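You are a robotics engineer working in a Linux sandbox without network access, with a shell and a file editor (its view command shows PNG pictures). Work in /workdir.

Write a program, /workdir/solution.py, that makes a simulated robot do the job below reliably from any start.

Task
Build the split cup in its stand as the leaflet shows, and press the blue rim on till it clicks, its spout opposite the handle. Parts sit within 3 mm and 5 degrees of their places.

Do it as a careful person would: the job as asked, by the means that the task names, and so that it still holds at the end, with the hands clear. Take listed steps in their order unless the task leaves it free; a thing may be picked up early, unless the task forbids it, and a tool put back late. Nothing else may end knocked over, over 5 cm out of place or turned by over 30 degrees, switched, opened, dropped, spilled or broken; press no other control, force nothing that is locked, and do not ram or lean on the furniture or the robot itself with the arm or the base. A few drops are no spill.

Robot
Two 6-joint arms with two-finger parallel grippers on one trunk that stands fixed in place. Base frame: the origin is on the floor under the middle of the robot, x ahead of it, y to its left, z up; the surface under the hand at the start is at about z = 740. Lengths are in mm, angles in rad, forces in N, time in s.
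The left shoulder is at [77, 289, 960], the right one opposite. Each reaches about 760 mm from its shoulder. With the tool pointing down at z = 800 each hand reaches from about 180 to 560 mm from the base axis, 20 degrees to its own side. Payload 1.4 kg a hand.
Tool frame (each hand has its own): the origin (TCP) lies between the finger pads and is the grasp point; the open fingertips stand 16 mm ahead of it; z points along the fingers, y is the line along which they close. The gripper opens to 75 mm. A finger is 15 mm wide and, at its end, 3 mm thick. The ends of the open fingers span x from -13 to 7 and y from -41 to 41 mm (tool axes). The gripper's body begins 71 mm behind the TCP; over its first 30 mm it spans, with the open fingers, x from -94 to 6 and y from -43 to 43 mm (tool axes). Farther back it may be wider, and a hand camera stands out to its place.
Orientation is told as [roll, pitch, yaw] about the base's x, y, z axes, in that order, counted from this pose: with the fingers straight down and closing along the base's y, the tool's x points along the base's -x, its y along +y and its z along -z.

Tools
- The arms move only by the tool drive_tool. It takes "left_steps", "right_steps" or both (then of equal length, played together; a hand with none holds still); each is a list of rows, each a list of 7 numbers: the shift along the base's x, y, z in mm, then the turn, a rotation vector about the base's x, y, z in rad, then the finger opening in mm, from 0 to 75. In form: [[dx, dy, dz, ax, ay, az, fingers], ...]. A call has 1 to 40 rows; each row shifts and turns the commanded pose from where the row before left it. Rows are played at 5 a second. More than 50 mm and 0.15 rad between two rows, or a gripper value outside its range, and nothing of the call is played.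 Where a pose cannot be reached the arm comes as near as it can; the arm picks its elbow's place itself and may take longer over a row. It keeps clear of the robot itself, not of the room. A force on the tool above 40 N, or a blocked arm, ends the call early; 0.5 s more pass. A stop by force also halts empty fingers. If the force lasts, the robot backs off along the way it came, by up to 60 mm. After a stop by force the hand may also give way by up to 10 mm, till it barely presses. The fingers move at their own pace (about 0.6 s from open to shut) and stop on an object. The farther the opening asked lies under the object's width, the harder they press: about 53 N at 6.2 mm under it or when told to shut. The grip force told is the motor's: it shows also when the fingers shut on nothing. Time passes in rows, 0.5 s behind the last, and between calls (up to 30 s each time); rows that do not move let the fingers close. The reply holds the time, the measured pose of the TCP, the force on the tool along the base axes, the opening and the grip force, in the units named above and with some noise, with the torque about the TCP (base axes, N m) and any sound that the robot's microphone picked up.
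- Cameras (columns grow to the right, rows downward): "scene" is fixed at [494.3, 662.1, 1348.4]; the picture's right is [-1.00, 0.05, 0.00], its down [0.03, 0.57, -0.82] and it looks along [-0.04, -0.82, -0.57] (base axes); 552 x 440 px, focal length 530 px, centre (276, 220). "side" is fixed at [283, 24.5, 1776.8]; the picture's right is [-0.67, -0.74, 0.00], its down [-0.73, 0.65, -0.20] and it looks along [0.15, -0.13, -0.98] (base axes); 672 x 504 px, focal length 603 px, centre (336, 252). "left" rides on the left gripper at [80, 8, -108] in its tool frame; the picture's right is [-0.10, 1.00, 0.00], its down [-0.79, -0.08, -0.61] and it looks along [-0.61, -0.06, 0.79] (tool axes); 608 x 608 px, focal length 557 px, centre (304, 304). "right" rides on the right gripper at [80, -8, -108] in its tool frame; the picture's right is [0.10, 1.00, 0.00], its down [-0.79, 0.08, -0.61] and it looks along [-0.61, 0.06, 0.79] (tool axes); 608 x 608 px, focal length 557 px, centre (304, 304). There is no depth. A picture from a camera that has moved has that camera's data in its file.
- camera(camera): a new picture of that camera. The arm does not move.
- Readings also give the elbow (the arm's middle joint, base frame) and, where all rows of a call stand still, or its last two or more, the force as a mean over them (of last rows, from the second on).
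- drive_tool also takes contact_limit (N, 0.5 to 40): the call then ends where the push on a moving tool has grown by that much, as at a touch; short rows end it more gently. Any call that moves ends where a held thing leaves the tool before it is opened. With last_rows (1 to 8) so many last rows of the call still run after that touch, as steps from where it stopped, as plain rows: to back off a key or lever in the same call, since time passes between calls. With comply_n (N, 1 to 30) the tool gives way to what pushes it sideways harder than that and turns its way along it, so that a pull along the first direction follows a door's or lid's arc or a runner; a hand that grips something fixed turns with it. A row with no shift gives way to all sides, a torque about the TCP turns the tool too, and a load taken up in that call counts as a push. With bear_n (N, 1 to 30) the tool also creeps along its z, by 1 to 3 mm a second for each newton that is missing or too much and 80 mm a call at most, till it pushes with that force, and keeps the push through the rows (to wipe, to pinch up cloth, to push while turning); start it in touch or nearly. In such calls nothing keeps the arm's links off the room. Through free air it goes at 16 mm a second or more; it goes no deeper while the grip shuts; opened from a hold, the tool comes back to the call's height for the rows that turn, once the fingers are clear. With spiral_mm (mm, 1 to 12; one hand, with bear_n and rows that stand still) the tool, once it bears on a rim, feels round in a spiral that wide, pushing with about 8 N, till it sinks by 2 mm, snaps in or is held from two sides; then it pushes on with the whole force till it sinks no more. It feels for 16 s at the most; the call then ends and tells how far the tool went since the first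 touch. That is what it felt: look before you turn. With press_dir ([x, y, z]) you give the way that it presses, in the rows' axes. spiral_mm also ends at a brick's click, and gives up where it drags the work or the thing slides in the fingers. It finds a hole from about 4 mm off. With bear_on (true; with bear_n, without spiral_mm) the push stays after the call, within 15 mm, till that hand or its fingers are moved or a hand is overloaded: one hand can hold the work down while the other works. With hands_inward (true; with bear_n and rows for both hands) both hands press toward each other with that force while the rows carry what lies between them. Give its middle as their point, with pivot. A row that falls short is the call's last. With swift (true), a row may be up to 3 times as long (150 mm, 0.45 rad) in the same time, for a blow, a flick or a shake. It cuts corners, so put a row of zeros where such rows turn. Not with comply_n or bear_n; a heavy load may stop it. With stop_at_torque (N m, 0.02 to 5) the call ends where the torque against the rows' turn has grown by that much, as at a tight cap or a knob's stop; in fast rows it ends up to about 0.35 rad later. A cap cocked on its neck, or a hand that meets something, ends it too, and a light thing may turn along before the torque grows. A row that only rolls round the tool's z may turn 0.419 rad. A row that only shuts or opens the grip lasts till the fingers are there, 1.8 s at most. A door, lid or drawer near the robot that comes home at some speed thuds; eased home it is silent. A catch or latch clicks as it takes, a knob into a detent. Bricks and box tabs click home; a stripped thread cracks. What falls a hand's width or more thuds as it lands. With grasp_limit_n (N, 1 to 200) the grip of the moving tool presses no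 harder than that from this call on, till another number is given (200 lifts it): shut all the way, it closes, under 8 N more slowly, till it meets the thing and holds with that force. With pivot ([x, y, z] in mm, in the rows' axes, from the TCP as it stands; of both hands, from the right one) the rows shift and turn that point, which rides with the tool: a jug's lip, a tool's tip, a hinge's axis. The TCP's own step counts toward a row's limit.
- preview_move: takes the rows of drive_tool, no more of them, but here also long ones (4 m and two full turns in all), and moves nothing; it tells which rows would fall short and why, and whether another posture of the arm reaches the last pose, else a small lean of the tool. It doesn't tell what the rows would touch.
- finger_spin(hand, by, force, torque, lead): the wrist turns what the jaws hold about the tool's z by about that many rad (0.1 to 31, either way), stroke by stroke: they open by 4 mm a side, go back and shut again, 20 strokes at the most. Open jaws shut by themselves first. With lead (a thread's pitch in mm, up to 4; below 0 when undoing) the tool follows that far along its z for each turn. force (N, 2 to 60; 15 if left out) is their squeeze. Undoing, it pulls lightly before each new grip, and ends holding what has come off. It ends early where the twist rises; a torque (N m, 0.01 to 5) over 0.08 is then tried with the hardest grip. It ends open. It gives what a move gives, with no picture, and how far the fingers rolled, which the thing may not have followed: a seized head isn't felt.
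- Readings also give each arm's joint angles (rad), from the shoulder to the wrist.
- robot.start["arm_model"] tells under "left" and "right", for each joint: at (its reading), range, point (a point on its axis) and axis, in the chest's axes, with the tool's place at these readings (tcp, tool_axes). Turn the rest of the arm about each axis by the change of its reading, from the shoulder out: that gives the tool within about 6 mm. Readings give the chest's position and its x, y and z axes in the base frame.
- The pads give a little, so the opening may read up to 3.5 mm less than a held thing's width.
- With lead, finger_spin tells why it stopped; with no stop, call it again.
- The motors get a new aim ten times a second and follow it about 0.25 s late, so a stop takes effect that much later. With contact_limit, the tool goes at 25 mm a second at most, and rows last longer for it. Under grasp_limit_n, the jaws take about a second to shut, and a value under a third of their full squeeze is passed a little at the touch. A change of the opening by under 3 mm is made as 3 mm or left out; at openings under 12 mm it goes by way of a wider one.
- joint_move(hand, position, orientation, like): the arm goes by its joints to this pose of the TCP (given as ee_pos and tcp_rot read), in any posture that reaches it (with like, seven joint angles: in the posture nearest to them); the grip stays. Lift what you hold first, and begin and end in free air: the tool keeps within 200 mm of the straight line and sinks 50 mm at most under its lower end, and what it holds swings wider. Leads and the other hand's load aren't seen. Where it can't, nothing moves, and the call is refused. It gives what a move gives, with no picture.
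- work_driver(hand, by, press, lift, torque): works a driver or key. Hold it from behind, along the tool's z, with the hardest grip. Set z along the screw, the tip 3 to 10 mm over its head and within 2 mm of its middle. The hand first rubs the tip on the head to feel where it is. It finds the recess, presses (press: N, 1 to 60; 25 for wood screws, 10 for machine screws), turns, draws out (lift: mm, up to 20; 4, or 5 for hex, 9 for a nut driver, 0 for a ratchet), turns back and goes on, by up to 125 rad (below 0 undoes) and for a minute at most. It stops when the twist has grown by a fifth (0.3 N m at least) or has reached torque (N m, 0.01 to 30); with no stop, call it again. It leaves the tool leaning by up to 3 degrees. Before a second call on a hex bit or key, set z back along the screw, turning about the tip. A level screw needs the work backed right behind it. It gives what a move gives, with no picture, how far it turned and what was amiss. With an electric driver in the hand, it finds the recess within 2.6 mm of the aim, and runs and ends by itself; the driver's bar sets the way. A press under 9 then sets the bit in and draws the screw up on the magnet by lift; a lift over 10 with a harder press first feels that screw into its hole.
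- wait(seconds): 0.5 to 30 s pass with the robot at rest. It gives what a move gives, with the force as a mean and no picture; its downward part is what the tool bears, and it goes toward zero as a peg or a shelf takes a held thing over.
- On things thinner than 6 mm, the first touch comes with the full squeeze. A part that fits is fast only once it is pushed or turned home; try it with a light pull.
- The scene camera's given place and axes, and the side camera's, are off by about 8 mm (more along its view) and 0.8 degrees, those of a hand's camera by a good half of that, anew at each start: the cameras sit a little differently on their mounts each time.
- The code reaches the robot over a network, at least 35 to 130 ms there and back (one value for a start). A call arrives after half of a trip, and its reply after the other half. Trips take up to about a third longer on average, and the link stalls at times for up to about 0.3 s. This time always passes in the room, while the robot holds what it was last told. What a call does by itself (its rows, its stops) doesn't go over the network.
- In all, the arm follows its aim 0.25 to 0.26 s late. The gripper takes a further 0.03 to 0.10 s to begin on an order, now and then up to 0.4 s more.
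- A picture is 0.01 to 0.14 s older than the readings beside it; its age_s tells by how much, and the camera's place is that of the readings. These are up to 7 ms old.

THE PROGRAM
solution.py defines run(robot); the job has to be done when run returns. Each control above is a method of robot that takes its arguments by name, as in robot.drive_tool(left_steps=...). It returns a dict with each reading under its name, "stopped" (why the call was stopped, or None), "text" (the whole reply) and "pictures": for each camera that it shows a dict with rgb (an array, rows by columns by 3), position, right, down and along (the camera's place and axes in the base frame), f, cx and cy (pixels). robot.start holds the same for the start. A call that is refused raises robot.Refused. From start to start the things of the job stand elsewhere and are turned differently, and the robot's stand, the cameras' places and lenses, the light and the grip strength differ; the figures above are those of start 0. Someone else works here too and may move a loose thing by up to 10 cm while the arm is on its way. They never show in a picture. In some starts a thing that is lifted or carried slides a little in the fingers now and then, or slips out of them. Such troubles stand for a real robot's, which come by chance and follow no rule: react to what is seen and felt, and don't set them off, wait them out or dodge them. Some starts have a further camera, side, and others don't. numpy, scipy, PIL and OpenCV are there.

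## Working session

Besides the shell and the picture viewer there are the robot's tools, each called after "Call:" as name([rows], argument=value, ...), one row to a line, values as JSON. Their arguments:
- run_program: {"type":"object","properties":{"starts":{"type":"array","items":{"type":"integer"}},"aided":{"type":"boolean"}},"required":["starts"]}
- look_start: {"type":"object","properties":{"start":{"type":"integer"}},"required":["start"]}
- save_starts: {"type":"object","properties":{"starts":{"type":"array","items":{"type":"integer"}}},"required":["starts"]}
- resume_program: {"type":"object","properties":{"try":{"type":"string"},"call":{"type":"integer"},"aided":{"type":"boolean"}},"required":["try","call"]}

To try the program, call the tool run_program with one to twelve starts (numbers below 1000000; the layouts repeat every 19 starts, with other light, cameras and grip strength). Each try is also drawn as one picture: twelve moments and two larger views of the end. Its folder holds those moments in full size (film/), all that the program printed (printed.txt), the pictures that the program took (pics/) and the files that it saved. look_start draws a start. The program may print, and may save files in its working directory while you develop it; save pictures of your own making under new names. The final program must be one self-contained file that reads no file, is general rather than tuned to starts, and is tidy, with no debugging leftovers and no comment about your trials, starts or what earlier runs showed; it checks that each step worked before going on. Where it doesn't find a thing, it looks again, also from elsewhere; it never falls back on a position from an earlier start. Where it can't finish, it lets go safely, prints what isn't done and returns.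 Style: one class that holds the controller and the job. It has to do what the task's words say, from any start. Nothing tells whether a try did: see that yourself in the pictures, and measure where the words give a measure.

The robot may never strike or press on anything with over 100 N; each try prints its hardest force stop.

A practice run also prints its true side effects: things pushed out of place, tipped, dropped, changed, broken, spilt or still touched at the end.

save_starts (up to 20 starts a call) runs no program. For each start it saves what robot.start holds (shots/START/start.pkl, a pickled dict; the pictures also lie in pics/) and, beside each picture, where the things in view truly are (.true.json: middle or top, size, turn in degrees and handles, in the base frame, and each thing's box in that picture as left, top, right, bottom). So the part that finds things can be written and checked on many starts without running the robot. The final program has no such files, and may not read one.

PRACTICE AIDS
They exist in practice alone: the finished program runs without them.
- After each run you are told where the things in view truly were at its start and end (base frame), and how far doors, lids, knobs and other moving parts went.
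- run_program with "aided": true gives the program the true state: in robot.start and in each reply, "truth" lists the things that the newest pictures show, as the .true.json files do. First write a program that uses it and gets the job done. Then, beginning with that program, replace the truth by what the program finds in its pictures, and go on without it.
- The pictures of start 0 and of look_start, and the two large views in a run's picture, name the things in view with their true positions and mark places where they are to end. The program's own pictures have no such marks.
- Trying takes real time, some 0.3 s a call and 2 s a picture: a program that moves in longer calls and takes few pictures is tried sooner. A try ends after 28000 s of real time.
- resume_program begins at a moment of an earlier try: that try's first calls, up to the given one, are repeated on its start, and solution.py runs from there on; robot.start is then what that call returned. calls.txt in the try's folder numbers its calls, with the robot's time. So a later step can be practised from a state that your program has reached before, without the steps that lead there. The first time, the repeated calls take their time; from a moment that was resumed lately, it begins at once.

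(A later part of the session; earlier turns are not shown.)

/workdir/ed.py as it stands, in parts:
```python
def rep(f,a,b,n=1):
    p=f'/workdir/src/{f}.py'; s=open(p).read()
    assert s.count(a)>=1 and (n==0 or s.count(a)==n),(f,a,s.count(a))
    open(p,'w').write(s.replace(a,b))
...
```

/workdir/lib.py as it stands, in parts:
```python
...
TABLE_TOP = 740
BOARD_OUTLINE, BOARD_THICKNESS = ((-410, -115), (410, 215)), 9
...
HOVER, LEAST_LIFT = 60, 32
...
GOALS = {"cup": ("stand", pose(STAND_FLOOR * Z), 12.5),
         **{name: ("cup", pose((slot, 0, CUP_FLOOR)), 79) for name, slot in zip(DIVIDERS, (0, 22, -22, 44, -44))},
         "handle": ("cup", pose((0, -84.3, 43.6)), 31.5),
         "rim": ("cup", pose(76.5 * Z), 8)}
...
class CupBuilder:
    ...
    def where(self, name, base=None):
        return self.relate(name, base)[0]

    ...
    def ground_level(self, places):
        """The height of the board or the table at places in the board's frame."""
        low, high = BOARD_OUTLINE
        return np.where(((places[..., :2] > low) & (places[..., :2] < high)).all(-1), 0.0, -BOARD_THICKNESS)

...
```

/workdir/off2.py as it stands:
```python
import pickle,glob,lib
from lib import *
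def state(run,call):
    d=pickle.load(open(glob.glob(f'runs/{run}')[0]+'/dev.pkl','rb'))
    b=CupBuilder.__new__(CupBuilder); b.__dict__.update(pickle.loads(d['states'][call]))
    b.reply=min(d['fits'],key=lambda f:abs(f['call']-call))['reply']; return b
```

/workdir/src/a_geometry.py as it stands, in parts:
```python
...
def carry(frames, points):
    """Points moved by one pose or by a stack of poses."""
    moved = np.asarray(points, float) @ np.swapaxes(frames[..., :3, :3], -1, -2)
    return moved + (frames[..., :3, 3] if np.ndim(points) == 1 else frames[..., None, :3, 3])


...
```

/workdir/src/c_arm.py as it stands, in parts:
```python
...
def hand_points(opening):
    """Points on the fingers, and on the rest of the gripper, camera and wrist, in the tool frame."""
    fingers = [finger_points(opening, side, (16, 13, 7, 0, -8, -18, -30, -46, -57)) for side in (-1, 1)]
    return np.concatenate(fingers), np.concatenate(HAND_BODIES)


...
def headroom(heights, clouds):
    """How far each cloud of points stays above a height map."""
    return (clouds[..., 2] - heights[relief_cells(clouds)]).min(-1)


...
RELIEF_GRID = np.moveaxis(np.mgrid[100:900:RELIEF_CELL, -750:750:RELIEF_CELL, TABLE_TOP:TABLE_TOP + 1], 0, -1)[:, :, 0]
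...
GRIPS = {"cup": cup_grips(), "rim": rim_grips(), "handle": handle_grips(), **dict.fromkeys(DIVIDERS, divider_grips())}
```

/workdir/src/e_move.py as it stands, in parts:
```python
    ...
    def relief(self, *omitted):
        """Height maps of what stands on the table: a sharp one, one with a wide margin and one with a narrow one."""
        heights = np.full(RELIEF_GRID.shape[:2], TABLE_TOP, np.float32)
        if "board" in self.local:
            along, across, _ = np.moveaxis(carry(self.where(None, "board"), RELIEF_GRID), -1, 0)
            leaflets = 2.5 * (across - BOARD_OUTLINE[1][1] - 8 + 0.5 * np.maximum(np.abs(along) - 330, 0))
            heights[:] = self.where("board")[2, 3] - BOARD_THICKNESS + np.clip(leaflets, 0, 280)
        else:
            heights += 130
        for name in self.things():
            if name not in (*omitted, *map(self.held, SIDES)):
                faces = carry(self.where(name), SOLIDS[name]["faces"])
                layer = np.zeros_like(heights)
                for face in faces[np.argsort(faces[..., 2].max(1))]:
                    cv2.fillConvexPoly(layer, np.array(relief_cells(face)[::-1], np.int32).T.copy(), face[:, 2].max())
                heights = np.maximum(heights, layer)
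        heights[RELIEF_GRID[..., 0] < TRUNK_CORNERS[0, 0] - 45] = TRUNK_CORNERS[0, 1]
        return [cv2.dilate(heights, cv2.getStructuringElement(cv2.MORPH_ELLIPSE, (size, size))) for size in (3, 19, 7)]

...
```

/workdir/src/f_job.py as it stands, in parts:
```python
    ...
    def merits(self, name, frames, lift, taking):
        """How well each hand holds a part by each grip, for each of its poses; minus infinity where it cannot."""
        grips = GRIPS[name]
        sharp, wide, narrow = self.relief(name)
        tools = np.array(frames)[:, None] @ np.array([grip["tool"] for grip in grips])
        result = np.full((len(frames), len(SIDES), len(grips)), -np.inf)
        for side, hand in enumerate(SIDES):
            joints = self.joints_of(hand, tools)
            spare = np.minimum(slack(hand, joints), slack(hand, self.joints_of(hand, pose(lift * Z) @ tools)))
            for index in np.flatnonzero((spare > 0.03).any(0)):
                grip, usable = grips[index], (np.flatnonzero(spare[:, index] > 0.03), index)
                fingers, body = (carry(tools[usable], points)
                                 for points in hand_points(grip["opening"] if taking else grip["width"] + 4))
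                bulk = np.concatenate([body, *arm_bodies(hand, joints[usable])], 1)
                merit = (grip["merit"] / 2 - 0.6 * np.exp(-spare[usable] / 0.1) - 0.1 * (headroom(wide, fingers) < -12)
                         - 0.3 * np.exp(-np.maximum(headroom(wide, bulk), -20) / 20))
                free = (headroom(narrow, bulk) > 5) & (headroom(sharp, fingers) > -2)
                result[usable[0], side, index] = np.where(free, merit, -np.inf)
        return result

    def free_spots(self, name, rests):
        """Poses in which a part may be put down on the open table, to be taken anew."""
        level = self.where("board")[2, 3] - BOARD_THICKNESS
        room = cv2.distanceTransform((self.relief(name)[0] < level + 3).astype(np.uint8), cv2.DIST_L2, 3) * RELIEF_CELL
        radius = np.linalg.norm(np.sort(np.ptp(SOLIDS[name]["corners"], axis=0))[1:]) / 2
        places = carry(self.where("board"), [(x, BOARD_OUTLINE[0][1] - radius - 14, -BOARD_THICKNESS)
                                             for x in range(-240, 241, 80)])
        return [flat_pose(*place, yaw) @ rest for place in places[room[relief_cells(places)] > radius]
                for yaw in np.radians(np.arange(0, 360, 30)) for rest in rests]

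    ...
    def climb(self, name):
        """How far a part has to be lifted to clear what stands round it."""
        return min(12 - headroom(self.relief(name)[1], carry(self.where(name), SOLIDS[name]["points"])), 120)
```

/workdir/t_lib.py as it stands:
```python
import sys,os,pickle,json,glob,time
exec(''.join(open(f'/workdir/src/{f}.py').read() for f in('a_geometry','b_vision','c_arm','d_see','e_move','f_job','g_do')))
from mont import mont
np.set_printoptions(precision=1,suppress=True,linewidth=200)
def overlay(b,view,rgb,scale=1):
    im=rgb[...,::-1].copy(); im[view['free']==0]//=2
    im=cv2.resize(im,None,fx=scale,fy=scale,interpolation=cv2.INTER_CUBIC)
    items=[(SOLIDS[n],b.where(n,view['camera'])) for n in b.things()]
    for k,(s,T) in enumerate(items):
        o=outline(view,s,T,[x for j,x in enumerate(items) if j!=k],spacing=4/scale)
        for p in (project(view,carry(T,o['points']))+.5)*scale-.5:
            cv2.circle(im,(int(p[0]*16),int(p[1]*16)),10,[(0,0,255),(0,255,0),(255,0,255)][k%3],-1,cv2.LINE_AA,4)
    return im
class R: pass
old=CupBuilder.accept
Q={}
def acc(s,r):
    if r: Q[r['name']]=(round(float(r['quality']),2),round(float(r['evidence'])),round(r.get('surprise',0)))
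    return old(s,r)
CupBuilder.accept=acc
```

```bash
cd /workdir && cat > t.py <<'E'
from off2 import *
np.set_printoptions(precision=2,suppress=True,linewidth=200)
b=state('017_start0',291)
name='rim'
parent,goal,depth=GOALS[name]
print(b.where('rim'), b.climb('rim'))
here=b.merits(name,[b.where(name)],max(b.climb(name),LEAST_LIFT),True)[0]
there=b.merits(name,[b.where(parent)@goal],depth+15,False)[0]
print(np.isfinite(here).sum(1),np.isfinite(there).sum(1),np.isfinite(here+there).sum(1))
sharp,wide,narrow=b.relief(name)
tools=b.where(parent)@goal@np.array([g['tool'] for g in GRIPS[name]])
f,body=hand_points(16)
h=headroom(sharp,carry(tools,f))
print(h.reshape(22,26))
print(b.where('cup'))
E
python t.py; cat src/a_geometry.py
```

```text
[[   1.      0.      0.01  625.19]
 [  -0.      1.     -0.01 -255.61]
 [  -0.01    0.01    1.    740.12]
 [   0.      0.      0.      1.  ]] 18.38209323598312
[0 0] [50 80] [0 0]
[[-5.06 -4.79 -6.14 -4.98 -5.37 -5.69 -5.96 -6.16 -6.29 -6.36 -6.36 -6.29 -6.16 -5.07 -5.72 -4.5  -4.88 -5.28 -5.63 -5.91 -6.13 -6.28 -6.37 -6.39 -6.34 -6.22]
 [-3.41 -3.95 -4.45 -4.89 -5.28 -5.61 -5.87 -4.01 -4.38 -4.7  -3.56 -0.72 -1.24 -2.76 -2.12 -4.41 -4.05 -3.63 -3.16 -2.65 -3.43 -1.52 -3.35 -3.53 -6.25 -6.14]
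 [ 4.4   4.23 -6.14  3.29  2.7   6.98  7.51  7.81  7.26  6.38  5.47  4.54  3.59  4.44  3.43  3.97 -5.31  6.25  6.86  7.43  7.77  7.87  7.74  7.38  6.78  5.95]
 [ 4.45  4.29  3.92  3.34  2.57  1.59  0.43  7.86  7.93  7.76  7.36  6.72  5.86  4.49  4.36  3.86  3.48  2.73  1.79  0.65  7.82  7.93  7.79  7.43  6.83  6.  ]
 [ 4.5   4.34  3.97  3.4   6.32  7.07  7.6   7.91  7.98  7.81  7.41  6.78  5.92  4.54  4.4  -5.91  3.51  2.78  6.97  7.54  7.87  7.97  7.84  7.47  6.87  6.05]
 [ 2.59 -1.78 -1.1  -0.38  0.36  1.12 -2.31 -3.17 -1.15 -3.13 -3.33  0.8   1.49 -3.02 -3.58 -4.09 -1.69 -2.25 -2.77  2.5  -3.2  -3.08  0.71 -3.31 -0.41 -0.94]
 [-4.68 -4.41 -4.08 -3.7  -3.27 -5.29 -5.56 -5.76 -5.9  -5.98 -5.98 -5.92 -5.79 -4.68 -4.42 -4.1  -4.52 -4.92 -5.26 -5.54 -5.75 -5.9  -5.98 -5.99 -5.94 -5.81]
 [-3.02 -3.57 -4.07 -4.53 -4.92 -5.25 -5.53 -5.72 -4.09 -4.34 -4.61 -3.06 -3.19 -2.86 -4.37 -4.05 -3.69 -3.27 -2.8  -2.28 -1.73 -4.07 -4.15 -5.94 -5.89 -5.78]
 [-2.44 -1.8  -4.11 -3.74 -3.31 -2.84 -2.32 -1.77 -1.17 -0.55  0.1  -5.95 -5.82 -3.05 -3.61 -4.11 -4.56 -4.96 -5.3  -5.57 -3.7  -4.08 -4.4   0.13 -0.42 -0.94]
 [-3.05 -3.6  -4.11 -4.56 -4.96 -5.3  -5.57 -5.79 -5.93 -4.41 -4.68 -4.88 -3.21 -4.69 -4.44 -4.12 -3.74 -3.31 -2.84 -2.32 -3.92 -4.08 -5.99 -6.02 -5.96 -5.83]
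 [-2.97 -2.73 -3.05 -2.67 -2.25 -3.41 -3.69 -3.97 -4.11 -4.27 -4.3  -4.89 -4.76 -2.97 -2.62 -3.06 -3.51 -3.9  -4.24 -4.51 -4.71 -4.2  -4.27 -4.2  -4.14 -3.94]
 [-3.05 -2.79 -3.05 -3.51 -3.91 -4.25 -4.53 -4.12 -4.27 -4.35 -4.36 -3.23 -3.39 -3.04 -2.77 -3.07 -2.69 -2.26 -1.79 -2.46 -4.13 -4.27 -4.34 -4.35 -4.91 -4.78]
 [-4.67 -4.41 -4.09 -3.72 -3.3  -2.83 -2.32 -3.92 -4.07 -5.97 -5.98 -5.93 -5.81 -4.65 -3.61 -4.11 -4.56 -4.95 -5.28 -5.55 -5.76 -5.89 -5.95 -4.65 -4.86 -4.99]
 [-3.03 -3.59 -4.1  -4.56 -4.96 -5.31 -3.27 -3.7  -4.09  0.7   0.13 -0.42 -0.95 -2.44 -1.79 -1.1  -3.75 -3.32 -2.84 -2.32 -1.76 -1.16 -0.53  0.12  0.79 -5.83]
 [-4.45 -4.19 -3.88 -3.52 -3.1  -2.63 -2.12 -3.9  -4.05 -4.15 -5.76 -5.72 -5.61 -2.87 -3.42 -3.92 -4.36 -4.75 -5.08 -5.34 -5.54 -5.67 -4.18 -4.43 -4.64 -3.18]
 [-4.54 -4.28 -3.97 -4.35 -4.75 -5.1  -5.38 -5.6  -5.75 -5.84 -5.85 -5.81 -4.88 -4.53 -4.25 -3.92 -3.54 -3.11 -2.63 -5.43 -5.63 -5.76 -5.83 -5.83 -5.76 -5.63]
 [-2.89 -3.45 -0.95 -1.56 -2.12  3.24  2.63  2.03 -2.61  0.84  0.27 -0.28  4.03  2.74  3.91  4.5  -0.25  0.49  1.25  2.03  2.81 -1.02 -2.65  0.26  0.93  1.62]
 [ 5.03  4.9   4.56  4.01  3.27 15.15  8.01  8.35  8.46  8.33  7.96  7.36  6.54  4.98  4.82  4.45 12.09  6.8   7.56  8.1   8.4   8.46  8.29  7.89  7.25  7.95]
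 [ 1.16  2.32  3.48  3.96  3.21  2.27  1.13  1.26  2.03  2.81  3.57 -0.62  0.06 -1.23 -1.87  3.5   3.82  3.05  2.53  1.37  8.34  8.41  8.24  7.84  7.2   6.34]
 [ 4.92  4.79  4.45 12.13  6.56  7.36  7.93  8.26  8.36  8.23  7.86  7.25  7.92  4.89  4.73  4.36  3.79  3.01 15.14  7.99  8.29  8.36  8.2   7.8   7.16  6.31]
 [-1.22  3.48  4.4  -0.61  0.12  0.88  1.65  2.42 -1.39 -2.41 -0.12  0.54  1.23 -3.27 -3.82 -1.33 -1.92 -2.48  2.89  2.29  1.69 -2.37  0.51 -0.05 -0.6   0.06]
 [-4.94 -4.67 -4.35 -3.98 -3.56 -3.09 -5.78 -5.99 -6.14 -6.24 -6.25 -6.19 -6.07 -4.93 -4.64 -4.37 -4.82 -5.21 -5.54 -5.81 -6.02 -6.16 -6.23 -6.22 -6.16 -5.28]]
[[  0.     1.     0.01 499.13]
 [ -1.     0.    -0.   -36.95]
 [ -0.    -0.01   1.   762.  ]
 [  0.     0.     0.     1.  ]]
"""Builds the split cup in its stand: cup, wide, medium and narrow dividers, handle, rim.

Lengths are in mm, angles in rad, forces in N. Poses are 4 x 4 matrices. A twist is a small shift and turn in the
frame that it moves.
"""
import itertools

import cv2
import numpy as np
from scipy.optimize import linear_sum_assignment
from scipy.spatial import cKDTree
from scipy.spatial.transform import Rotation

X, Y, Z = np.eye(3)


# ---------------------------------------------------------------- rigid poses

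def turn(vector):
    return cv2.Rodrigues(np.asarray(vector, float))[0]


def pose(place=(0, 0, 0), rotation=None):
    result = np.eye(4)
    result[:3, 3] = place
    if rotation is not None:
        result[:3, :3] = rotation
    return result


def flat_pose(x, y, z, yaw):
    return pose((x, y, z), turn(yaw * Z))


def inverse(frame):
    return pose(-frame[:3, :3].T @ frame[:3, 3], frame[:3, :3].T)


def carry(frames, points):
    """Points moved by one pose or by a stack of poses."""
    moved = np.asarray(points, float) @ np.swapaxes(frames[..., :3, :3], -1, -2)
    return moved + (frames[..., :3, 3] if np.ndim(points) == 1 else frames[..., None, :3, 3])


def twist(steps):
    """The poses of one twist or of a stack of twists."""
    steps = np.array(steps, float)
    result = np.tile(np.eye(4), steps.shape[:-1] + (1, 1))
    result[..., :3, :3] = Rotation.from_rotvec(steps[..., 3:]).as_matrix()
    result[..., :3, 3] = steps[..., :3]
    return result


def untwist(frame):
    return np.r_[frame[:3, 3], Rotation.from_matrix(frame[:3, :3]).as_rotvec()]


def adjoint(frame):
    """Maps a twist of a frame to the same twist of its parent."""
    rotation = frame[:3, :3]
    return np.block([[rotation, np.cross(frame[:3, 3], rotation.T).T], [np.zeros((3, 3)), rotation]])


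def doubt(shift, angle, frame=None):
    """The covariance of a twist from its standard deviations along and about the axes of a child frame."""
    root = np.diag(np.r_[np.broadcast_to(shift, 3), np.broadcast_to(angle, 3)].astype(float))
    if frame is not None:
        root = adjoint(frame) @ root
    return root @ root.T


def blend(first, last, shares):
    """Poses on the straight way between two poses."""
    return first @ twist(np.outer(shares, untwist(inverse(first) @ last)))


def unit(vectors):
    vectors = np.asarray(vectors, float)
    return vectors / (np.linalg.norm(vectors, axis=-1, keepdims=True) + 1e-12)


# ---------------------------------------------------------------- shapes

def loft(rings, tube=False, weight=1.0, creases=1.0):
    """A solid skinned over anticlockwise rings: its triangles, and its edges with the normals on both sides."""
    rings = np.asarray(rings, float)
    low = rings if tube else rings[:-1]
    high = np.roll(rings, -1, 0) if tube else rings[1:]
    low2, high2 = np.roll(low, -1, 1), np.roll(high, -1, 1)
    normal = unit(np.cross(high2 - low, high - low2))
    faces = [np.stack(corners, 2).reshape(-1, 3, 3) for corners in ((low, low2, high2), (low, high2, high))]
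    if tube:
        before, after = np.roll(normal, 1, 0), normal
    else:
        ends = []
        for ring in (rings[0][::-1], rings[-1]):
            faces.append(np.stack([np.broadcast_to(ring[0], ring[2:].shape), ring[1:-1], ring[2:]], 1))
            ends.append(np.broadcast_to(unit(np.cross(ring, np.roll(ring, -1, 0)).sum(0)), (1,) + ring.shape))
        before, after = np.concatenate([ends[0], normal]), np.concatenate([normal, ends[1]])
    edges = np.concatenate([np.stack([rings, np.roll(rings, -1, 1), before, after], 2).reshape(-1, 4, 3),
                            np.stack([low, high, normal, np.roll(normal, 1, 1)], 2).reshape(-1, 4, 3)])
    return {"faces": np.concatenate(faces), "edges": edges,
            "weights": np.tile([weight, weight * creases], (len(edges), 1))}


def oval(a, b, z, count=48):
    angle = np.arange(count) * 2 * np.pi / count
    return np.c_[a * np.cos(angle), b * np.sin(angle), np.full(count, float(z))]


def oblong(xs, ys, z):
    (x0, x1), (y0, y1) = sorted(xs), sorted(ys)
    return [(x0, y0, z), (x1, y0, z), (x1, y1, z), (x0, y1, z)]


def block(xs, ys, zs, **options):
    return loft([oblong(xs, ys, z) for z in zs], **options)


def bevelled(xs, ys, zs, bevel):
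    rings = []
    for inset, z in ((bevel, zs[0]), (0, zs[0] + bevel), (0, zs[1] - bevel), (bevel, zs[1])):
        x0, x1, y0, y1 = xs[0] + inset, xs[1] - inset, ys[0] + inset, ys[1] - inset
        rings.append([(x0 + bevel, y0, z), (x1 - bevel, y0, z), (x1, y0 + bevel, z), (x1, y1 - bevel, z),
                      (x1 - bevel, y1, z), (x0 + bevel, y1, z), (x0, y1 - bevel, z), (x0, y0 + bevel, z)])
    return loft(rings, creases=0)


def join(*solids, colour=None, spacing=9.0):
    """One solid out of several, with its corners, its middle and points spread over its edges."""
    whole = {key: np.concatenate([solid[key] for solid in solids]) for key in ("faces", "edges", "weights")}
    corners = np.unique(whole["edges"][:, 0], axis=0)
    points = np.concatenate([np.linspace(a, b, 2 + int(np.linalg.norm(b - a) / spacing))
                             for a, b in whole["edges"][:, :2]])
    points = points[np.unique(np.round(points / spacing), axis=0, return_index=True)[1]]
    return {**whole, "colour": colour, "corners": corners, "points": points,
            "middle": (corners.min(0) + corners.max(0)) / 2}


def cup_solid():
    parts = [loft([oval(67, 55, 0), oval(67, 55, CUP_TOP), oval(64, 52, CUP_TOP), oval(64, 52, CUP_FLOOR)]),
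             loft([oblong((-11.3, 11.3), (-70, -54), 31), oblong((-11.3, 11.3), (-70, -54), 65),
                   oblong((-9.5, 9.5), (-68, -59.6), 65), oblong((-9.5, 9.5), (-68, -59.6), 34)])]
    for slot, inner in ((0, 45.3), (22, 42.2), (-22, 42.2), (44, 29.2), (-44, 29.2)):
        for side, end in itertools.product((-1, 1), repeat=2):
            ys = (end * inner, end * (52.5 * np.sqrt(1 - ((slot + 2.6 * side) / 64.5) ** 2)))
            rib, tip = (slot + 1.8 * side, slot + 3.4 * side), (slot + 3.1 * side, slot + 3.4 * side)
            parts.append(loft([oblong(rib, ys, CUP_FLOOR), oblong(rib, ys, 78), oblong(tip, ys, 80.7)], weight=0.3))
    return join(*parts, colour="grey")


def stand_solid():
    collar = loft([oval(76.6, 64.3, 16), oval(76.6, 64.3, 28.7), oval(71.3, 59, 28.7), oval(68.3, 56.1, 23.5),
                   oval(68.3, 56.1, STAND_FLOOR)], tube=True)
    collar["weights"][collar["edges"][:, :2, 2].max(1) < 20] = 0.3
    return join(block((-85, 85), (-72.3, 72.3), (0.6, 15.5), creases=0.1), collar, colour="grey")


def board_solid():
    """The board with its racks and its post. Its origin lies on its top, under the stand."""
    racks = [block((x + 1.8 * side, x + 8 * side), (RACK_Y - 25, RACK_Y + 25), (0, 22), weight=0.5, creases=0.3)
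             for x in RACK_XS for side in (-1, 1)]
    return join(block(*zip(*BOARD_OUTLINE), (-BOARD_THICKNESS, 0), weight=0.3, creases=0.5), *racks,
                block((-341.5, -318.5), (13, 27), (0, 66), weight=0.5, creases=0.3), colour="wood")


def divider_solid(width, colour):
    def plate(*levels):
        return loft([oblong((-1.2, 1.2), (-half, half), z) for half, z in levels], creases=0)
    half = width / 2
    tab = plate((14, 78), (14, 101), (10, 105))
    tab["weights"][:4] = 0
    return join(plate((half - 4, 0), (half, 5.5), (half, 79)), tab, colour=colour)


def handle_solid():
    return join(bevelled((-8, 8), (-23.5, -10.2), (-36, 35), 1.8), bevelled((-8, 8), (-22.5, 23.2), (22.6, 36), 1.5),
                bevelled((-7.9, 7.9), (17.5, 23.6), (-9.8, 24.6), 0.6), colour="black", spacing=5.0)


def rim_solid():
    parts = [loft([oval(72, 60, 0), oval(72, 60, 11.8), oval(70, 58, 12.8), oval(60.8, 48.8, 12.8),
                   oval(60.8, 48.8, 9.8), oval(69, 57, 9.8), oval(69, 57, 0)], tube=True, creases=0.15)]
    lip = np.array([(-34.8, 46, 13.3), (34.8, 46, 13.3), (11.8, 87, 28.6), (-11.8, 87, 28.6)])
    parts.append(loft([lip - 2 * Z, lip], creases=0.2))
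    wall = np.array([[(32.5, 46, 13.3), (34.8, 46, 13.3), (11.8, 87, 28.6), (9.5, 87, 28.6)],
                     [(31.8, 42, 24.8), (34.1, 42, 24.8), (12, 85.5, 31.5), (9.7, 85.5, 31.5)]])
    parts += [loft(rings, weight=0.5, creases=0.3) for rings in (wall, wall[:, ::-1] * (-1, 1, 1))]
    return join(*parts, colour="blue")


def hand_solid(opening, swell=0.0):
    """The gripper in its tool frame. Only the fingers' edges are fit to pictures."""
    parts = [block((-95, 8), (-46, 46), (-88, -56), weight=0), block((-71, -17), (-27, 27), (-200, -88), weight=0)]
    for side in (-1, 1):
        parts.append(loft([oblong((back - swell, front + swell), (side * (opening / 2 + inner - swell * (opening > 20)),
                                                                 side * (opening / 2 + outer + swell)), z + swell)
                           for z, back, front, inner, outer in FINGER], creases=0))
    return {"colour": "black", "middle": np.zeros(3),
            **{key: np.concatenate([part[key] for part in parts]) for key in parts[0]}}


TABLE_TOP = 740
BOARD_OUTLINE, BOARD_THICKNESS = ((-410, -115), (410, 215)), 9
STAND_FLOOR = 18
CUP_FLOOR, CUP_TOP = 3, 84
RACK_XS, RACK_Y = (150, 190, 230, 270, 310), -35
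# Sections of a finger: z, its two edges in x, its inner and outer face in y.
FINGER = ((-57, -90, 3.1, 4.7, 27), (-46, -84, 3.8, 3.6, 24.5), (-28, -45, 4.7, 2, 16), (-10, -28, 5.7, 0.6, 7.5),
          (13, -8, 7, 0, 2.6), (16, -4, 5.5, 0.1, 2.4))
DIVIDERS = {"wide divider": (102, "yellow"), "first medium divider": (95, "teal"),
            "second medium divider": (95, "teal"), "first narrow divider": (71, "pink"),
            "second narrow divider": (71, "pink")}
SOLIDS = {"board": board_solid(), "stand": stand_solid(), "cup": cup_solid(), "handle": handle_solid(),
          "rim": rim_solid(), **{name: divider_solid(*kind) for name, kind in DIVIDERS.items()}}
```

```bash
cd /workdir && cat ed.py build.py && cat src/z_dev.py && cat src/b_vision.py
```

```text
def rep(f,a,b,n=1):
    p=f'/workdir/src/{f}.py'; s=open(p).read()
    assert s.count(a)>=1 and (n==0 or s.count(a)==n),(f,a,s.count(a))
    open(p,'w').write(s.replace(a,b))
def method(f,name,new):
    """replace a whole def (method or function) by new text"""
    import re
    p=f'/workdir/src/{f}.py'; s=open(p).read()
    m=re.search(r'^( *)def '+name+r'\(.*\n((\1 .*)?\n)*',s,re.M); assert m,name
    tail=len(m.group(0))-len(m.group(0).rstrip('\n'))
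    new=new.strip('\n')
    open(p,'w').write(s[:m.start()]+(new+'\n'*tail if new else '')+s[m.end():])
"""build.py [dev [script.py [run call]]] -> solution.py (and lib.py, importable copy)"""
import sys,pickle,glob
s=''.join(open(f).read() for f in sorted(glob.glob('/workdir/src/[a-y]_*.py')))
if len(sys.argv)>1:
    s+=open('/workdir/src/z_dev.py').read()
    if len(sys.argv)>2: s+='\n\n'+open(sys.argv[2]).read()
    R=None
    if len(sys.argv)>4:
        c=int(sys.argv[4]); R=(c,pickle.load(open(f'/workdir/runs/{sys.argv[3]}/dev.pkl','rb'))['states'][c])
    s+=f'\nRESUME = {R!r}\n'
    open('/workdir/lib.py','w').write(s)
open('/workdir/solution.py','w').write(s)
compile(s,'solution.py','exec')


# ================================================================ DEV ONLY
import pickle, time, traceback, os
np.set_printoptions(precision=1, suppress=True, linewidth=200)
K = np.repeat((1, 1000), 3)
DEV = {"n": 0, "calls": 0, "moves": [], "fits": [], "truth": None, "depth": 0, "pending": [], "states": {}}
TRUE = {"cup": "split cup", "rim": "spout rim", "handle": "cup handle", "stand": "cup stand", "board": "split cup board"}


def say(*a):
    with open("log.txt", "a") as f:
        print(" " * DEV["depth"], *a, file=f)


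def overlay(b, view, scale=1):
    im = view["rgb"][..., ::-1].copy()
    edge = cv2.morphologyEx(view["free"], cv2.MORPH_GRADIENT, np.ones((2, 2), np.uint8)) > 0
    im[edge] = (255, 255, 0)
    for name, r in view["fits"].items():
        solid = SOLIDS.get(name)
        if solid is None:
            continue
        o = outline(view, solid, r["frame"], spacing=5)
        for p in project(view, carry(r["frame"], o["points"])):
            cv2.circle(im, (int(p[0] * 16), int(p[1] * 16)), 12, (0, 255, 0) if r["good"] else (0, 0, 255), -1, cv2.LINE_AA, 4)
    return im


class Spy:
    def __init__(self, robot):
        self.r, self.start, self.Refused = robot, robot.start, robot.Refused

    def __getattr__(self, name):
        def call(**k):
            reply = getattr(self.r, name)(**k)
            DEV["calls"] += 1
            if name == "camera":
                DEV["picture"] = reply["pictures"][k["camera"]]
            if reply.get("truth"):
                DEV["truth"] = reply["truth"]
            extra = [l for l in reply["text"].split("\n") if not l.startswith(("left_", "right_", "chest", "time", "stopped"))]
            if name != "camera" and (reply["stopped"] or extra):
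                say("!!", DEV["calls"], reply["stopped"], extra)
            return reply
        return call


class Dev(CupBuilder):
    def flush(self, keep=0):
        while len(DEV["pending"]) > keep:
            v = DEV["pending"].pop(0)
            cv2.imwrite(f"o{v['n']:03d}_{v['camera']}.jpg", overlay(self, v), [1, 88])

    def view(self, camera, picture=None):
        self.flush(3)
        v = super().view(camera, picture)
        DEV["n"] += 1
        v.update(n=DEV["n"], fits={}, rgb=(picture or DEV["picture"])["rgb"])
        DEV["pending"].append(v)
        DEV["fits"].append({"n": v["n"], "call": DEV["calls"], "camera": camera, "parent": dict(self.parent), "local": dict(self.local), "offsets": dict(self.offsets), "joints": dict(self.joints),
                            "reply": {k: x for k, x in self.reply.items() if k != "pictures"}, "fits": v["fits"], "cov": self.covariance.astype(np.float32), "white": self.white[camera],
                            "picture": {k: x for k, x in (picture or DEV["picture"]).items() if k != "rgb"}})
        return v

    def examine(self, view, name, solid=None):
        r = super().examine(view, name, solid)
        DEV["last"] = (view, name)
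        return r

    def accept(self, r):
        good = super().accept(r)
        view, name = DEV["last"]
        if r and "n" in view:
            view["fits"][name] = {"frame": r["frame"], "good": good}
            sh = adjoint(inverse(pose(SOLIDS[name]["middle"]))) @ r["shift"] if name in SOLIDS else r["shift"]
            say(f"o{view['n']} {view['camera']} {name} {'ok' if good else 'BAD'} q{r['quality']:.2f} e{r['evidence']:.0f} s{r.get('surprise', 0):.0f}", (sh * K).round(1))
        return good

    def play(self, commands):
        q0, c0 = dict(self.joints), dict(self.command)
        r = super().play(commands)
        for hand in commands:
            DEV["moves"].append((hand, q0[hand], c0[hand], np.array(commands[hand]), self.joints[hand], self.reply[hand + "_contact_force"], self.width(hand), DEV["calls"]))
        return r

    def true(self, name):
        ts = [t for t in DEV["truth"] or [] if t["name"] == TRUE.get(name, " ".join(name.split()[-2:]))]
        if not ts or name not in self.local:
            return ""
        t = min(ts, key=lambda t: np.linalg.norm(t["centre"] - self.middle(name)))
        return f"true {t['centre']} {t['yaw']} {t['tilt']} err {self.middle(name) - t['centre']}"

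    def state(self):
        return pickle.dumps({k: v for k, v in self.__dict__.items() if k not in ("robot", "reply")})


def trace(name, before=None, after=None):
    old = getattr(Dev, name)

    def new(self, *a, **k):
        if before:
            say(f"> {name} c{DEV['calls']} t{self.reply['time']:.0f}", before(self, *a, **k))
            DEV["states"][DEV["calls"]] = self.state()
        DEV["depth"] += bool(before)
        try:
            r = old(self, *a, **k)
        finally:
            DEV["depth"] -= bool(before)
        if after:
            out = after(self, r, *a, **k)
            if out is not None:
                say(f"< {name}", out)
        return r
    setattr(Dev, name, new)


def grip_text(s, r, name, *a):
    T = s.where(name) @ r[1]["tool"]
    return f"{r[0]} grip{[g is r[1] for g in GRIPS[name]].index(True)} dir {(T[:3, 2] * 100).round()} spot {None if r[2] is None else r[2][:3].round(1).tolist()}"


for _n in ("place", "take", "insert", "put_down", "find", "confirm", "press_home"):
    if hasattr(Dev, _n):
        trace(_n, lambda s, n, *a, **k: n, lambda s, r, n, *a, **k: f"{r} {s.middle(n) if n in s.local else None} {s.true(n)}")
trace("survey", lambda s: "", lambda s, r: f"{s.offsets['left'] * 1000} {s.offsets['right'] * 1000}")
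trace("plan", None, grip_text)
trace("reach", None, lambda s, r, h, t, g, **k: f"c{DEV['calls']} {s.miss(h, t, g)}")
trace("straight", None, lambda s, r, h, t, step=0, free=True: None if free else f"c{DEV['calls']} {t[:3, 3] - s.where(h + ' tool')[:3, 3]} F{s.reply[h + '_contact_force']}")
trace("travel", None, lambda s, r, *a, **k: None if r else f"FAILED {a}")
trace("watch", None, lambda s, r, *a: None if r else f"FAILED {a[:4]}")
trace("set_fingers", None, lambda s, r, h, o: f"{h} {o} -> {s.width(h)} {s.reply[h + '_grip_force']}" if o < 75 else None)
trace("holds", None, lambda s, r, h, *a: f"{r} w{s.width(h)} off {s.offset(s.held(h)) * K if s.held(h) else None} {s.true(s.held(h)) if s.held(h) else ''}")
trace("inspect", None, lambda s, r, n, *a: f"{r} off {s.offset(n) * K if n in s.local else None} {s.true(n)}")
trace("set_aside", lambda s, *a: "", None)
trace("bear", None, lambda s, r, hs, f: f"{f} {[s.reply[h + '_contact_force'] for h in hs]}")
trace("let_go", lambda s, *a: "", None)


def run(robot):
    t0 = time.process_time()
    if RESUME:
        b = Dev.__new__(Dev)
        b.__dict__.update(pickle.loads(RESUME[1]))
        b.robot, b.reply = Spy(robot), robot.start
        DEV["calls"] = RESUME[0]
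    else:
        b = Dev(Spy(robot))
    try:
        script(b)
    except Exception:
        print(traceback.format_exc()[-700:])
        say(traceback.format_exc())
    b.flush()
    pickle.dump({k: DEV[k] for k in ("moves", "states", "fits")}, open("dev.pkl", "wb"))
    print("done", b.done, "calls", DEV["calls"], "pics", DEV["n"], "cpu", round(time.process_time() - t0), "t", b.reply["time"])


def script(b):
    b.build()


# ---------------------------------------------------------------- fitting shapes to pictures

COLOURS = {  # hue and its half width, range of saturation, range of brightness, how much an edge must leave the colour
    "yellow": (49, 16, 0.66, 2, 0.1, 9, 0.6),
    "teal": (170, 42, 0.15, 2, 0.05, 9, 0.6),
    "pink": (346, 26, 0.28, 2, 0.08, 9, 0.6),
    "blue": (222, 24, 0.22, 2, 0.04, 9, 0.6),
    "wood": (35, 14, 0.22, 0.80, 0.1, 9, 0.3),
    "black": (0, 999, -1, 0.36, -1, 0.66, 0.6),
    "grey": (0, 999, -1, 0.33, 0.2, 9, 0.0),
}
GRAZING = 0.14  # a face seen more flatly than this loses its colour


def white_of(rgb):
    """The colour cast of a picture: the colour of its palest large areas, scaled to a mean of one."""
    pixels = cv2.resize(np.asarray(rgb), (96, 96), interpolation=cv2.INTER_AREA).reshape(-1, 3).astype(float)
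    pixels = pixels[(pixels.min(1) > 35) & (pixels.max(1) < 245)]
    warmth = pixels[:, 0] / pixels[:, 2]
    low, high = np.percentile(warmth, (8, 35))
    white = pixels[(warmth >= low) & (warmth <= high)].mean(0)
    return white / white.mean()


def camera_pose(picture):
    axes = np.transpose([picture[key] for key in ("right", "down", "along")])
    return pose(picture["position"], Rotation.from_matrix(axes).as_matrix())


def make_view(camera, picture, white):
    """A picture made ready for fitting. Its 'free' pixels are those that the robot does not cover."""
    tone = cv2.GaussianBlur((picture["rgb"] / white).astype(np.float32), (0, 0), 0.7)
    light = tone.mean(2)
    return {"camera": camera, "f": float(picture["f"]),
            "centre": np.array([picture["cx"], picture["cy"]], np.float32) - 0.5,
            "tone": np.dstack([light, tone[..., 0] - tone[..., 1], 1.5 * (tone[..., 2] - light)]),
            "hsv": cv2.cvtColor(tone / np.float32(np.percentile(tone[::4, ::4].max(2), 80) + 1), cv2.COLOR_RGB2HSV),
            "free": np.ones(light.shape, np.uint8)}


def colour_map(view, colour):
    """How well each pixel has a named colour, from 0 to 1."""
    if colour not in view:
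        hue, width, pale, vivid, dark, bright, _ = COLOURS[colour]
        h, s, v = np.moveaxis(view["hsv"], 2, 0)
        view[colour] = np.clip(0.5 + np.minimum.reduce([
            (width - np.abs((h - hue + 180) % 360 - 180)) / 10, (s - pale) / 0.12, (vivid - s) / 0.12,
            (v - dark) / 0.06, (bright - v) / 0.25]), 0, 1).astype(np.float32)
    return view[colour]


def project(view, points):
    """Pixels of points given in the camera's frame."""
    return points[..., :2] / np.maximum(points[..., 2:], 5.0) * view["f"] + view["centre"]


def pixel_values(image, pixels, margin=0):
    """The values of an image at some pixels; zero outside it."""
    column, row = np.moveaxis(np.rint(pixels).astype(int), -1, 0)
    height, width = image.shape
    inside = (column >= margin) & (column < width - margin) & (row >= margin) & (row < height - margin)
    return image[row * inside, column * inside] * inside


def cover(view, points):
    """Mark the pixels of a convex body, given in the camera's frame, as covered."""
    if points[:, 2].max() > 20:
        cv2.fillConvexPoly(view["free"], cv2.convexHull(np.rint(project(view, points)).astype(np.int32)), 0)


def hidden(points, faces):
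    """Which points lie behind a triangle, all in the camera's frame."""
    sides = np.cross(np.roll(faces, -1, 1), np.roll(faces, -2, 1))
    volume = np.einsum("ij,ij->i", faces[:, 0], sides[:, 0])
    front = volume < -1e-3
    share = (sides[front] / volume[front, None, None]) @ points.T
    return ((share.min(1) > 0) & (share.sum(1) > 1 + 0.6 / np.linalg.norm(points, axis=1))).any(0)


def outline(view, solid, frame, others=(), spacing=6.0, masked=True):
    """Samples of the visible edges of a solid whose pose in the camera's frame is given."""
    edges = solid["edges"]
    least, most = np.sort(np.einsum("ijk,ik->ij", edges[:, 2:], unit(inverse(frame)[:3, 3] - edges[:, 0]))).T
    sharp = np.einsum("ij,ij->i", edges[:, 2], edges[:, 3]) < 0.93
    border = (most > GRAZING) & (least < GRAZING * sharp)
    weight = np.select([border, (most > 0) & (least < 0), sharp & (least > 0)],
                       [solid["weights"][:, 0] * np.where(least < 0, 1, 0.6),
                        solid["weights"][:, 0] * np.where(sharp, 0.6, 1), solid["weights"][:, 1]])
    ends = carry(frame, edges[:, :2])
    pixels = project(view, ends)
    length = np.minimum(np.linalg.norm(pixels[:, 1] - pixels[:, 0], axis=1), 900) / spacing
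    length *= (weight > 0) & (ends[:, :, 2].max(1) > 30)
    total = np.cumsum(length)
    marks = np.arange(0.5, total[-1])
    index = np.searchsorted(total, marks)
    share = ((total[index] - marks) / length[index])[:, None]
    points = edges[index, 0] * share + edges[index, 1] * (1 - share)
    seen = carry(frame, points)
    keep = seen[:, 2] > 30
    if masked:
        keep &= pixel_values(view["free"], project(view, seen), 3) > 0
    for other, place in ((solid, frame), *others):
        keep[keep] = ~hidden(seen[keep], carry(place, other["faces"]))
    index = index[keep]
    return {"points": points[keep], "along": unit(edges[index, 1] - edges[index, 0]), "weight": weight[index],
            "outward": edges[index, 2:].sum(1) * border[index, None], "colour": solid["colour"]}


def slopes(view, samples, frame):
    """Pixels and image normals of edge samples, and how they move along these with a twist of the solid."""
    seen = carry(frame, samples["points"])
    pixels = project(view, seen)
    tangent = unit(project(view, carry(frame, samples["points"] + 0.1 * samples["along"])) - pixels)
    normal = np.c_[-tangent[:, 1], tangent[:, 0]]
    pull = np.c_[normal, -(normal * seen[:, :2]).sum(1) / seen[:, 2]] * view["f"] / seen[:, 2:] @ frame[:3, :3]
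    sign = np.where((pull * samples["outward"]).sum(1) < 0, -1, 1)[:, None]
    return pixels, normal * sign, np.c_[pull, np.cross(samples["points"], pull)] * sign


def steps_near(view, samples, pixels, normal, reach):
    """Offsets and strengths (0 to 1) of the colour steps along each normal."""
    offsets = np.arange(-reach - 2, reach + 3, dtype=float)
    grid = pixels[:, None] + normal[:, None] * offsets[:, None]
    profile = np.mean([cv2.remap(view["tone"], (grid + aside * normal[:, None, ::-1] * (1, -1)).astype(np.float32),
                                 None, cv2.INTER_LINEAR, borderMode=cv2.BORDER_REPLICATE)
                       for aside in (-1.5, 0, 1.5)], 0)
    rise = np.linalg.norm(profile[:, 2:] - profile[:, :-2], axis=2)
    left, middle, right = rise[:, :-2], rise[:, 1:-1], rise[:, 2:]
    peak = (middle > left) & (middle >= right)
    place = offsets[2:-2] + peak * 0.5 * (right - left) / np.maximum(2 * middle - left - right, 1e-6)
    floor = np.maximum(0.25 * cv2.dilate(middle, np.ones((1, 9))), 0.05 * (profile[:, 2:-2, 0] + 40))
    member = cv2.remap(colour_map(view, samples["colour"]), grid.astype(np.float32), None, cv2.INTER_LINEAR)
    gate = np.sqrt(np.abs(member[:, :-4] * (1 - COLOURS[samples["colour"]][-1] * member[:, 4:])))
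    gate[~samples["outward"].any(1)] = 1
    return place, gate * peak * middle ** 2 / (middle ** 2 + floor ** 2)


def fit(view, solid, frame, mean, spread, others, spacing, reaches=(9, 5, 3)):
    """Pull a solid's pose in the camera's frame onto the picture's edges, given a mean and covariance for it."""
    prior = np.linalg.inv(spread)
    for reach in reaches:
        samples = outline(view, solid, frame, others, spacing)
        if len(samples["weight"]) < 10:
            return {"frame": mean, "quality": 0.0, "evidence": -np.inf}
        pixels, normal, jacobian = slopes(view, samples, frame)
        place, strength = steps_near(view, samples, pixels, normal, reach)
        offset, step = untwist(inverse(mean) @ frame), np.zeros(6)
        for width in np.geomspace(reach / 2.5, max(reach / 6, 0.8), 8):
            odds = strength ** 2 * np.exp(-0.5 * ((place - (jacobian @ step)[:, None]) / width) ** 2)
            total = odds.sum(1) + 1e-9
            sure = total / (total + 0.15)
            weighted = jacobian.T * sure * samples["weight"] * spacing / (24 * width ** 2)
            step = np.linalg.solve(weighted @ jacobian + prior,
                                   weighted @ ((odds * place).sum(1) / total) - prior @ offset)
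        frame = frame @ twist(step)
    surprise = (offset + step) @ prior @ (offset + step)
    return {"frame": frame, "quality": np.average(sure, weights=samples["weight"]), "surprise": surprise,
            "evidence": samples["weight"] @ (sure - 0.33) - 0.1 * surprise, "information": weighted @ jacobian}


def edge_maps(view, colour, blur):
    """The strength of edges beside a colour for eight directions, spread over so many pixels."""
    if (colour, blur) not in view:
        tone = cv2.GaussianBlur(view["tone"], (0, 0), 0.6)
        dx, dy = cv2.Sobel(tone, -1, 1, 0) / 4, cv2.Sobel(tone, -1, 0, 1) / 4
        xx, yy, xy = (dx * dx).sum(2), (dy * dy).sum(2), (dx * dy).sum(2)
        power = np.hypot(xx - yy, 2 * xy) / (tone[..., 0] + 40) ** 2
        strength = power / (power + 0.07 ** 2) * view["free"] * cv2.dilate(colour_map(view, colour), np.ones((3, 3)))
        angle = np.arctan2(2 * xy, xx - yy)
        disc = cv2.getStructuringElement(cv2.MORPH_ELLIPSE, (2 * blur + 1,) * 2)
        maps = np.array([cv2.GaussianBlur(cv2.dilate(strength * np.exp(5 * (np.cos(angle - k * np.pi / 4) - 1)), disc),
                                          (0, 0), 0.6 * blur) for k in range(8)], np.float32)
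        maps -= 0.4 * np.roll(maps, 4, 0)
        maps[:, view["free"] == 0] = 0.15
        view[colour, blur] = np.pad(maps, ((0, 0), (1, 1), (1, 1)), constant_values=0.15)
    return view[colour, blur]


def scores(view, samples, frames, blur, count=90):
    """How well edge samples lie on the picture's edges for each of many like poses in the camera's frame."""
    maps = edge_maps(view, samples["colour"], blur)
    total = np.cumsum(samples["weight"])
    chosen = np.searchsorted(total, (np.arange(count) + 0.5) / count * total[-1])
    normal = slopes(view, samples, frames[len(frames) // 2])[1][chosen]
    layer = np.rint(np.arctan2(normal[:, 1], normal[:, 0]) * 8 / np.pi).astype(int) % 8
    pixels = project(view, carry(frames, samples["points"][chosen]).astype(np.float32)) + 1.5
    column = np.clip(pixels[..., 0], 0, maps.shape[2] - 1).astype(np.int32)
    row = np.clip(pixels[..., 1], 0, maps.shape[1] - 1).astype(np.int32)
    return maps[layer, row, column].mean(1)


def fit_near(view, solid, mean, spread, others=()):
    """The best fit of a solid within the doubt about its pose, or None where too little of it is in view."""
    spacing = np.clip(3 * view["f"] / max(np.linalg.norm(carry(mean, solid["middle"])), 50), 2, 6)
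    samples = outline(view, solid, mean, others, spacing)
    if samples["weight"].sum() < 20:
        return None
    jacobian = slopes(view, samples, mean)[2]
    stray = np.sqrt(np.percentile(np.einsum("ij,jk,ik->i", jacobian, spread, jacobian), 90))
    starts = [mean]
    if stray > 2.5:
        random, root = np.random.default_rng(0), np.linalg.cholesky(spread)
        best = np.zeros((1, 6))
        for scale, blur, count in ((1.3, 7 if stray > 12 else 3, 6000), (0.4, 3, 3000), (0.15, 3, 2000)):
            draws = best[random.integers(len(best), size=count)] + scale * random.standard_normal((count, 6))
            score = scores(view, samples, mean @ twist(draws @ root.T), blur) - 0.001 * (draws ** 2).sum(1)
            best = draws[np.argsort(-score)[:20]]
        starts.append(mean @ twist(root @ best[0]))
    return max((fit(view, solid, start, mean, spread, others, spacing) for start in starts),
               key=lambda result: result["evidence"])


def sweep(view, solid, ground, rests, places, keep=6):
    """The likeliest poses on a ground frame, seen from the camera, of a solid that lies in one of some ways."""
    found = []
    for rest in rests:
        middles = carry(ground, places + carry(rest, solid["middle"]) * Z)
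        size = int(np.ptp(solid["corners"], axis=0).max() * view["f"] / max(np.median(middles[:, 2]), 200)) | 1
        share = cv2.blur(colour_map(view, solid["colour"]) * view["free"], (size, size))
        likely = places[(pixel_values(share, project(view, middles)) > 0.05) & (middles[:, 2] > 80)]
        tiles = np.unique(likely[:, :2] // 170, axis=0, return_inverse=True)[1].ravel()
        for tile, yaw in itertools.product(np.unique(tiles), np.radians(np.arange(0, 360, 10))):
            frames = np.tile(pose(rotation=turn(yaw * Z)) @ rest, ((tiles == tile).sum(), 1, 1))
            frames[:, :3, 3] += likely[tiles == tile]
            typical = ground @ frames.mean(0)
            scale = view["f"] / np.linalg.norm(typical[:3, 3])
            samples = outline(view, solid, typical, spacing=7 * scale, masked=False)
            score = scores(view, samples, ground @ frames, int(np.clip(round(3.5 * scale), 1, 7)), 60)
            found.append((score.max(), frames[score.argmax()]))
    best = []
    for _, frame in sorted(found, key=lambda pair: -pair[0]):
        if all(np.abs(carry(frame, solid["corners"]) - carry(other, solid["corners"])).max() > 25 for other in best):
            best.append(frame)
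        if len(best) == keep:
            break
    return best
```

```bash
cd /workdir && cp -r src bak/src017 && cat > e.py <<'E'
from ed import *
rep('e_move','''            along, across, _ = np.moveaxis(carry(self.where(None, "board"), RELIEF_GRID), -1, 0)
            leaflets = 2.5 * (across - BOARD_OUTLINE[1][1] - 8 + 0.5 * np.maximum(np.abs(along) - 330, 0))
            heights[:] = self.where("board")[2, 3] - BOARD_THICKNESS + np.clip(leaflets, 0, 280)
''','''            cells = carry(self.where(None, "board"), RELIEF_GRID)
            leaflets = 2.5 * (cells[..., 1] - BOARD_OUTLINE[1][1] - 8 + np.maximum(np.abs(cells[..., 0]) - 330, 0) / 2)
            heights += self.ground_level(cells) - cells[..., 2] + np.clip(leaflets, 0, 280)
''')
rep('e_move','''                layer = np.zeros_like(heights)
''','''                faces, layer = faces[np.ptp(faces, axis=1).max(1) < 200], np.zeros_like(heights)
''')
rep('f_job','''        level = self.where("board")[2, 3] - BOARD_THICKNESS
''','''        level = TABLE_TOP - carry(self.where(None, "board"), RELIEF_GRID)[..., 2] - BOARD_THICKNESS
''')
rep('f_job','''                free = (headroom(narrow, bulk) > 5) & (headroom(sharp, fingers) > -2)
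                result[usable[0], side, index] = np.where(free, merit, -np.inf)
''','''                graze = np.maximum(-np.minimum(headroom(narrow, bulk) / 2 - 3, headroom(sharp, fingers) + 2), 0)
                result[usable[0], side, index] = np.where(graze < 3, merit - 0.6 * graze, -np.inf)
''')
E
python e.py && python build.py dev && python t.py | head -6; cat t_plan.py; python t_plan.py 0 6 2>&1 | cut -c1-200
```

```text
[[   1.      0.      0.01  625.19]
 [  -0.      1.     -0.01 -255.61]
 [  -0.01    0.01    1.    740.12]
 [   0.      0.      0.      1.  ]] 15.44160251332687
[  0 128] [118 181] [ 0 14]
[[-5.06 -4.79 -6.14 -4.98 -5.37 -5.69 -5.96 -6.16 -6.29 -6.36 -6.36 -6.29 -6.16 -5.07 -5.72 -4.5  -4.88 -5.28 -5.63 -5.91 -6.13 -6.28 -6.37 -6.39 -6.34 -6.22]
exec(open('t_lib.py').read())
for n in map(int,sys.argv[1:]):
    f=f'v/st{n}.pkl'
    if not os.path.exists(f):
        r=R(); r.start=pickle.load(open(f'shots/{n}/start.pkl','rb'))
        b=CupBuilder(r)
        for cam in (('side','scene') if n in(5,6,9,13) else ('scene','side')):
            v=b.view(cam,r.start['pictures'][cam])
            if 'board' in b.local: b.sight(v,'stand'); b.sight(v,'board')
            elif not b.search_board(v): continue
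            for k in('cup','rim','handle'):
                if k not in b.local: b.search(v,k)
            b.search_racks(v)
        b.reply={k:x for k,x in b.reply.items() if k!='pictures'}; del b.robot
        pickle.dump(b.__dict__,open(f,'wb'))
    b=CupBuilder.__new__(CupBuilder); b.__dict__.update(pickle.load(open(f,'rb')))
    out=[]; t0=time.time()
    for name in GOALS:
        s=name.split()[-1][:3]+':' if name not in DIVIDERS else ''
        for k in range(5):
            if name not in b.local: break
            try: hand,grip,spot=b.plan(name,[])[:3]
            except RuntimeError: s+='NO'; break
            s+=hand[0].upper()
            if spot is None:
                s+=f"{b.merits(name,[b.where(GOALS[name][0])@GOALS[name][1]],GOALS[name][2]+15,False)[0,int(hand=='right'),[g is grip for g in GRIPS[name]].index(True)]:.1f}".replace('-0','') ; break
            b.assume(name,'board',inverse(b.where('board'))@spot,doubt(1,.01))
        b.assume(name,*GOALS[name][:2],doubt(1,.01)); out.append(s)
    print(n,*out,f'{time.time()-t0:.0f}s',flush=True)
0 cup:L.0 R.0 R.1 R.1 R.1 R.1 han:LR.2 rim:R.2 5s
6 cup:L.0 R.1 R.1 R.2 R.1 R.2 han:NO rim:RR.1 7s
```

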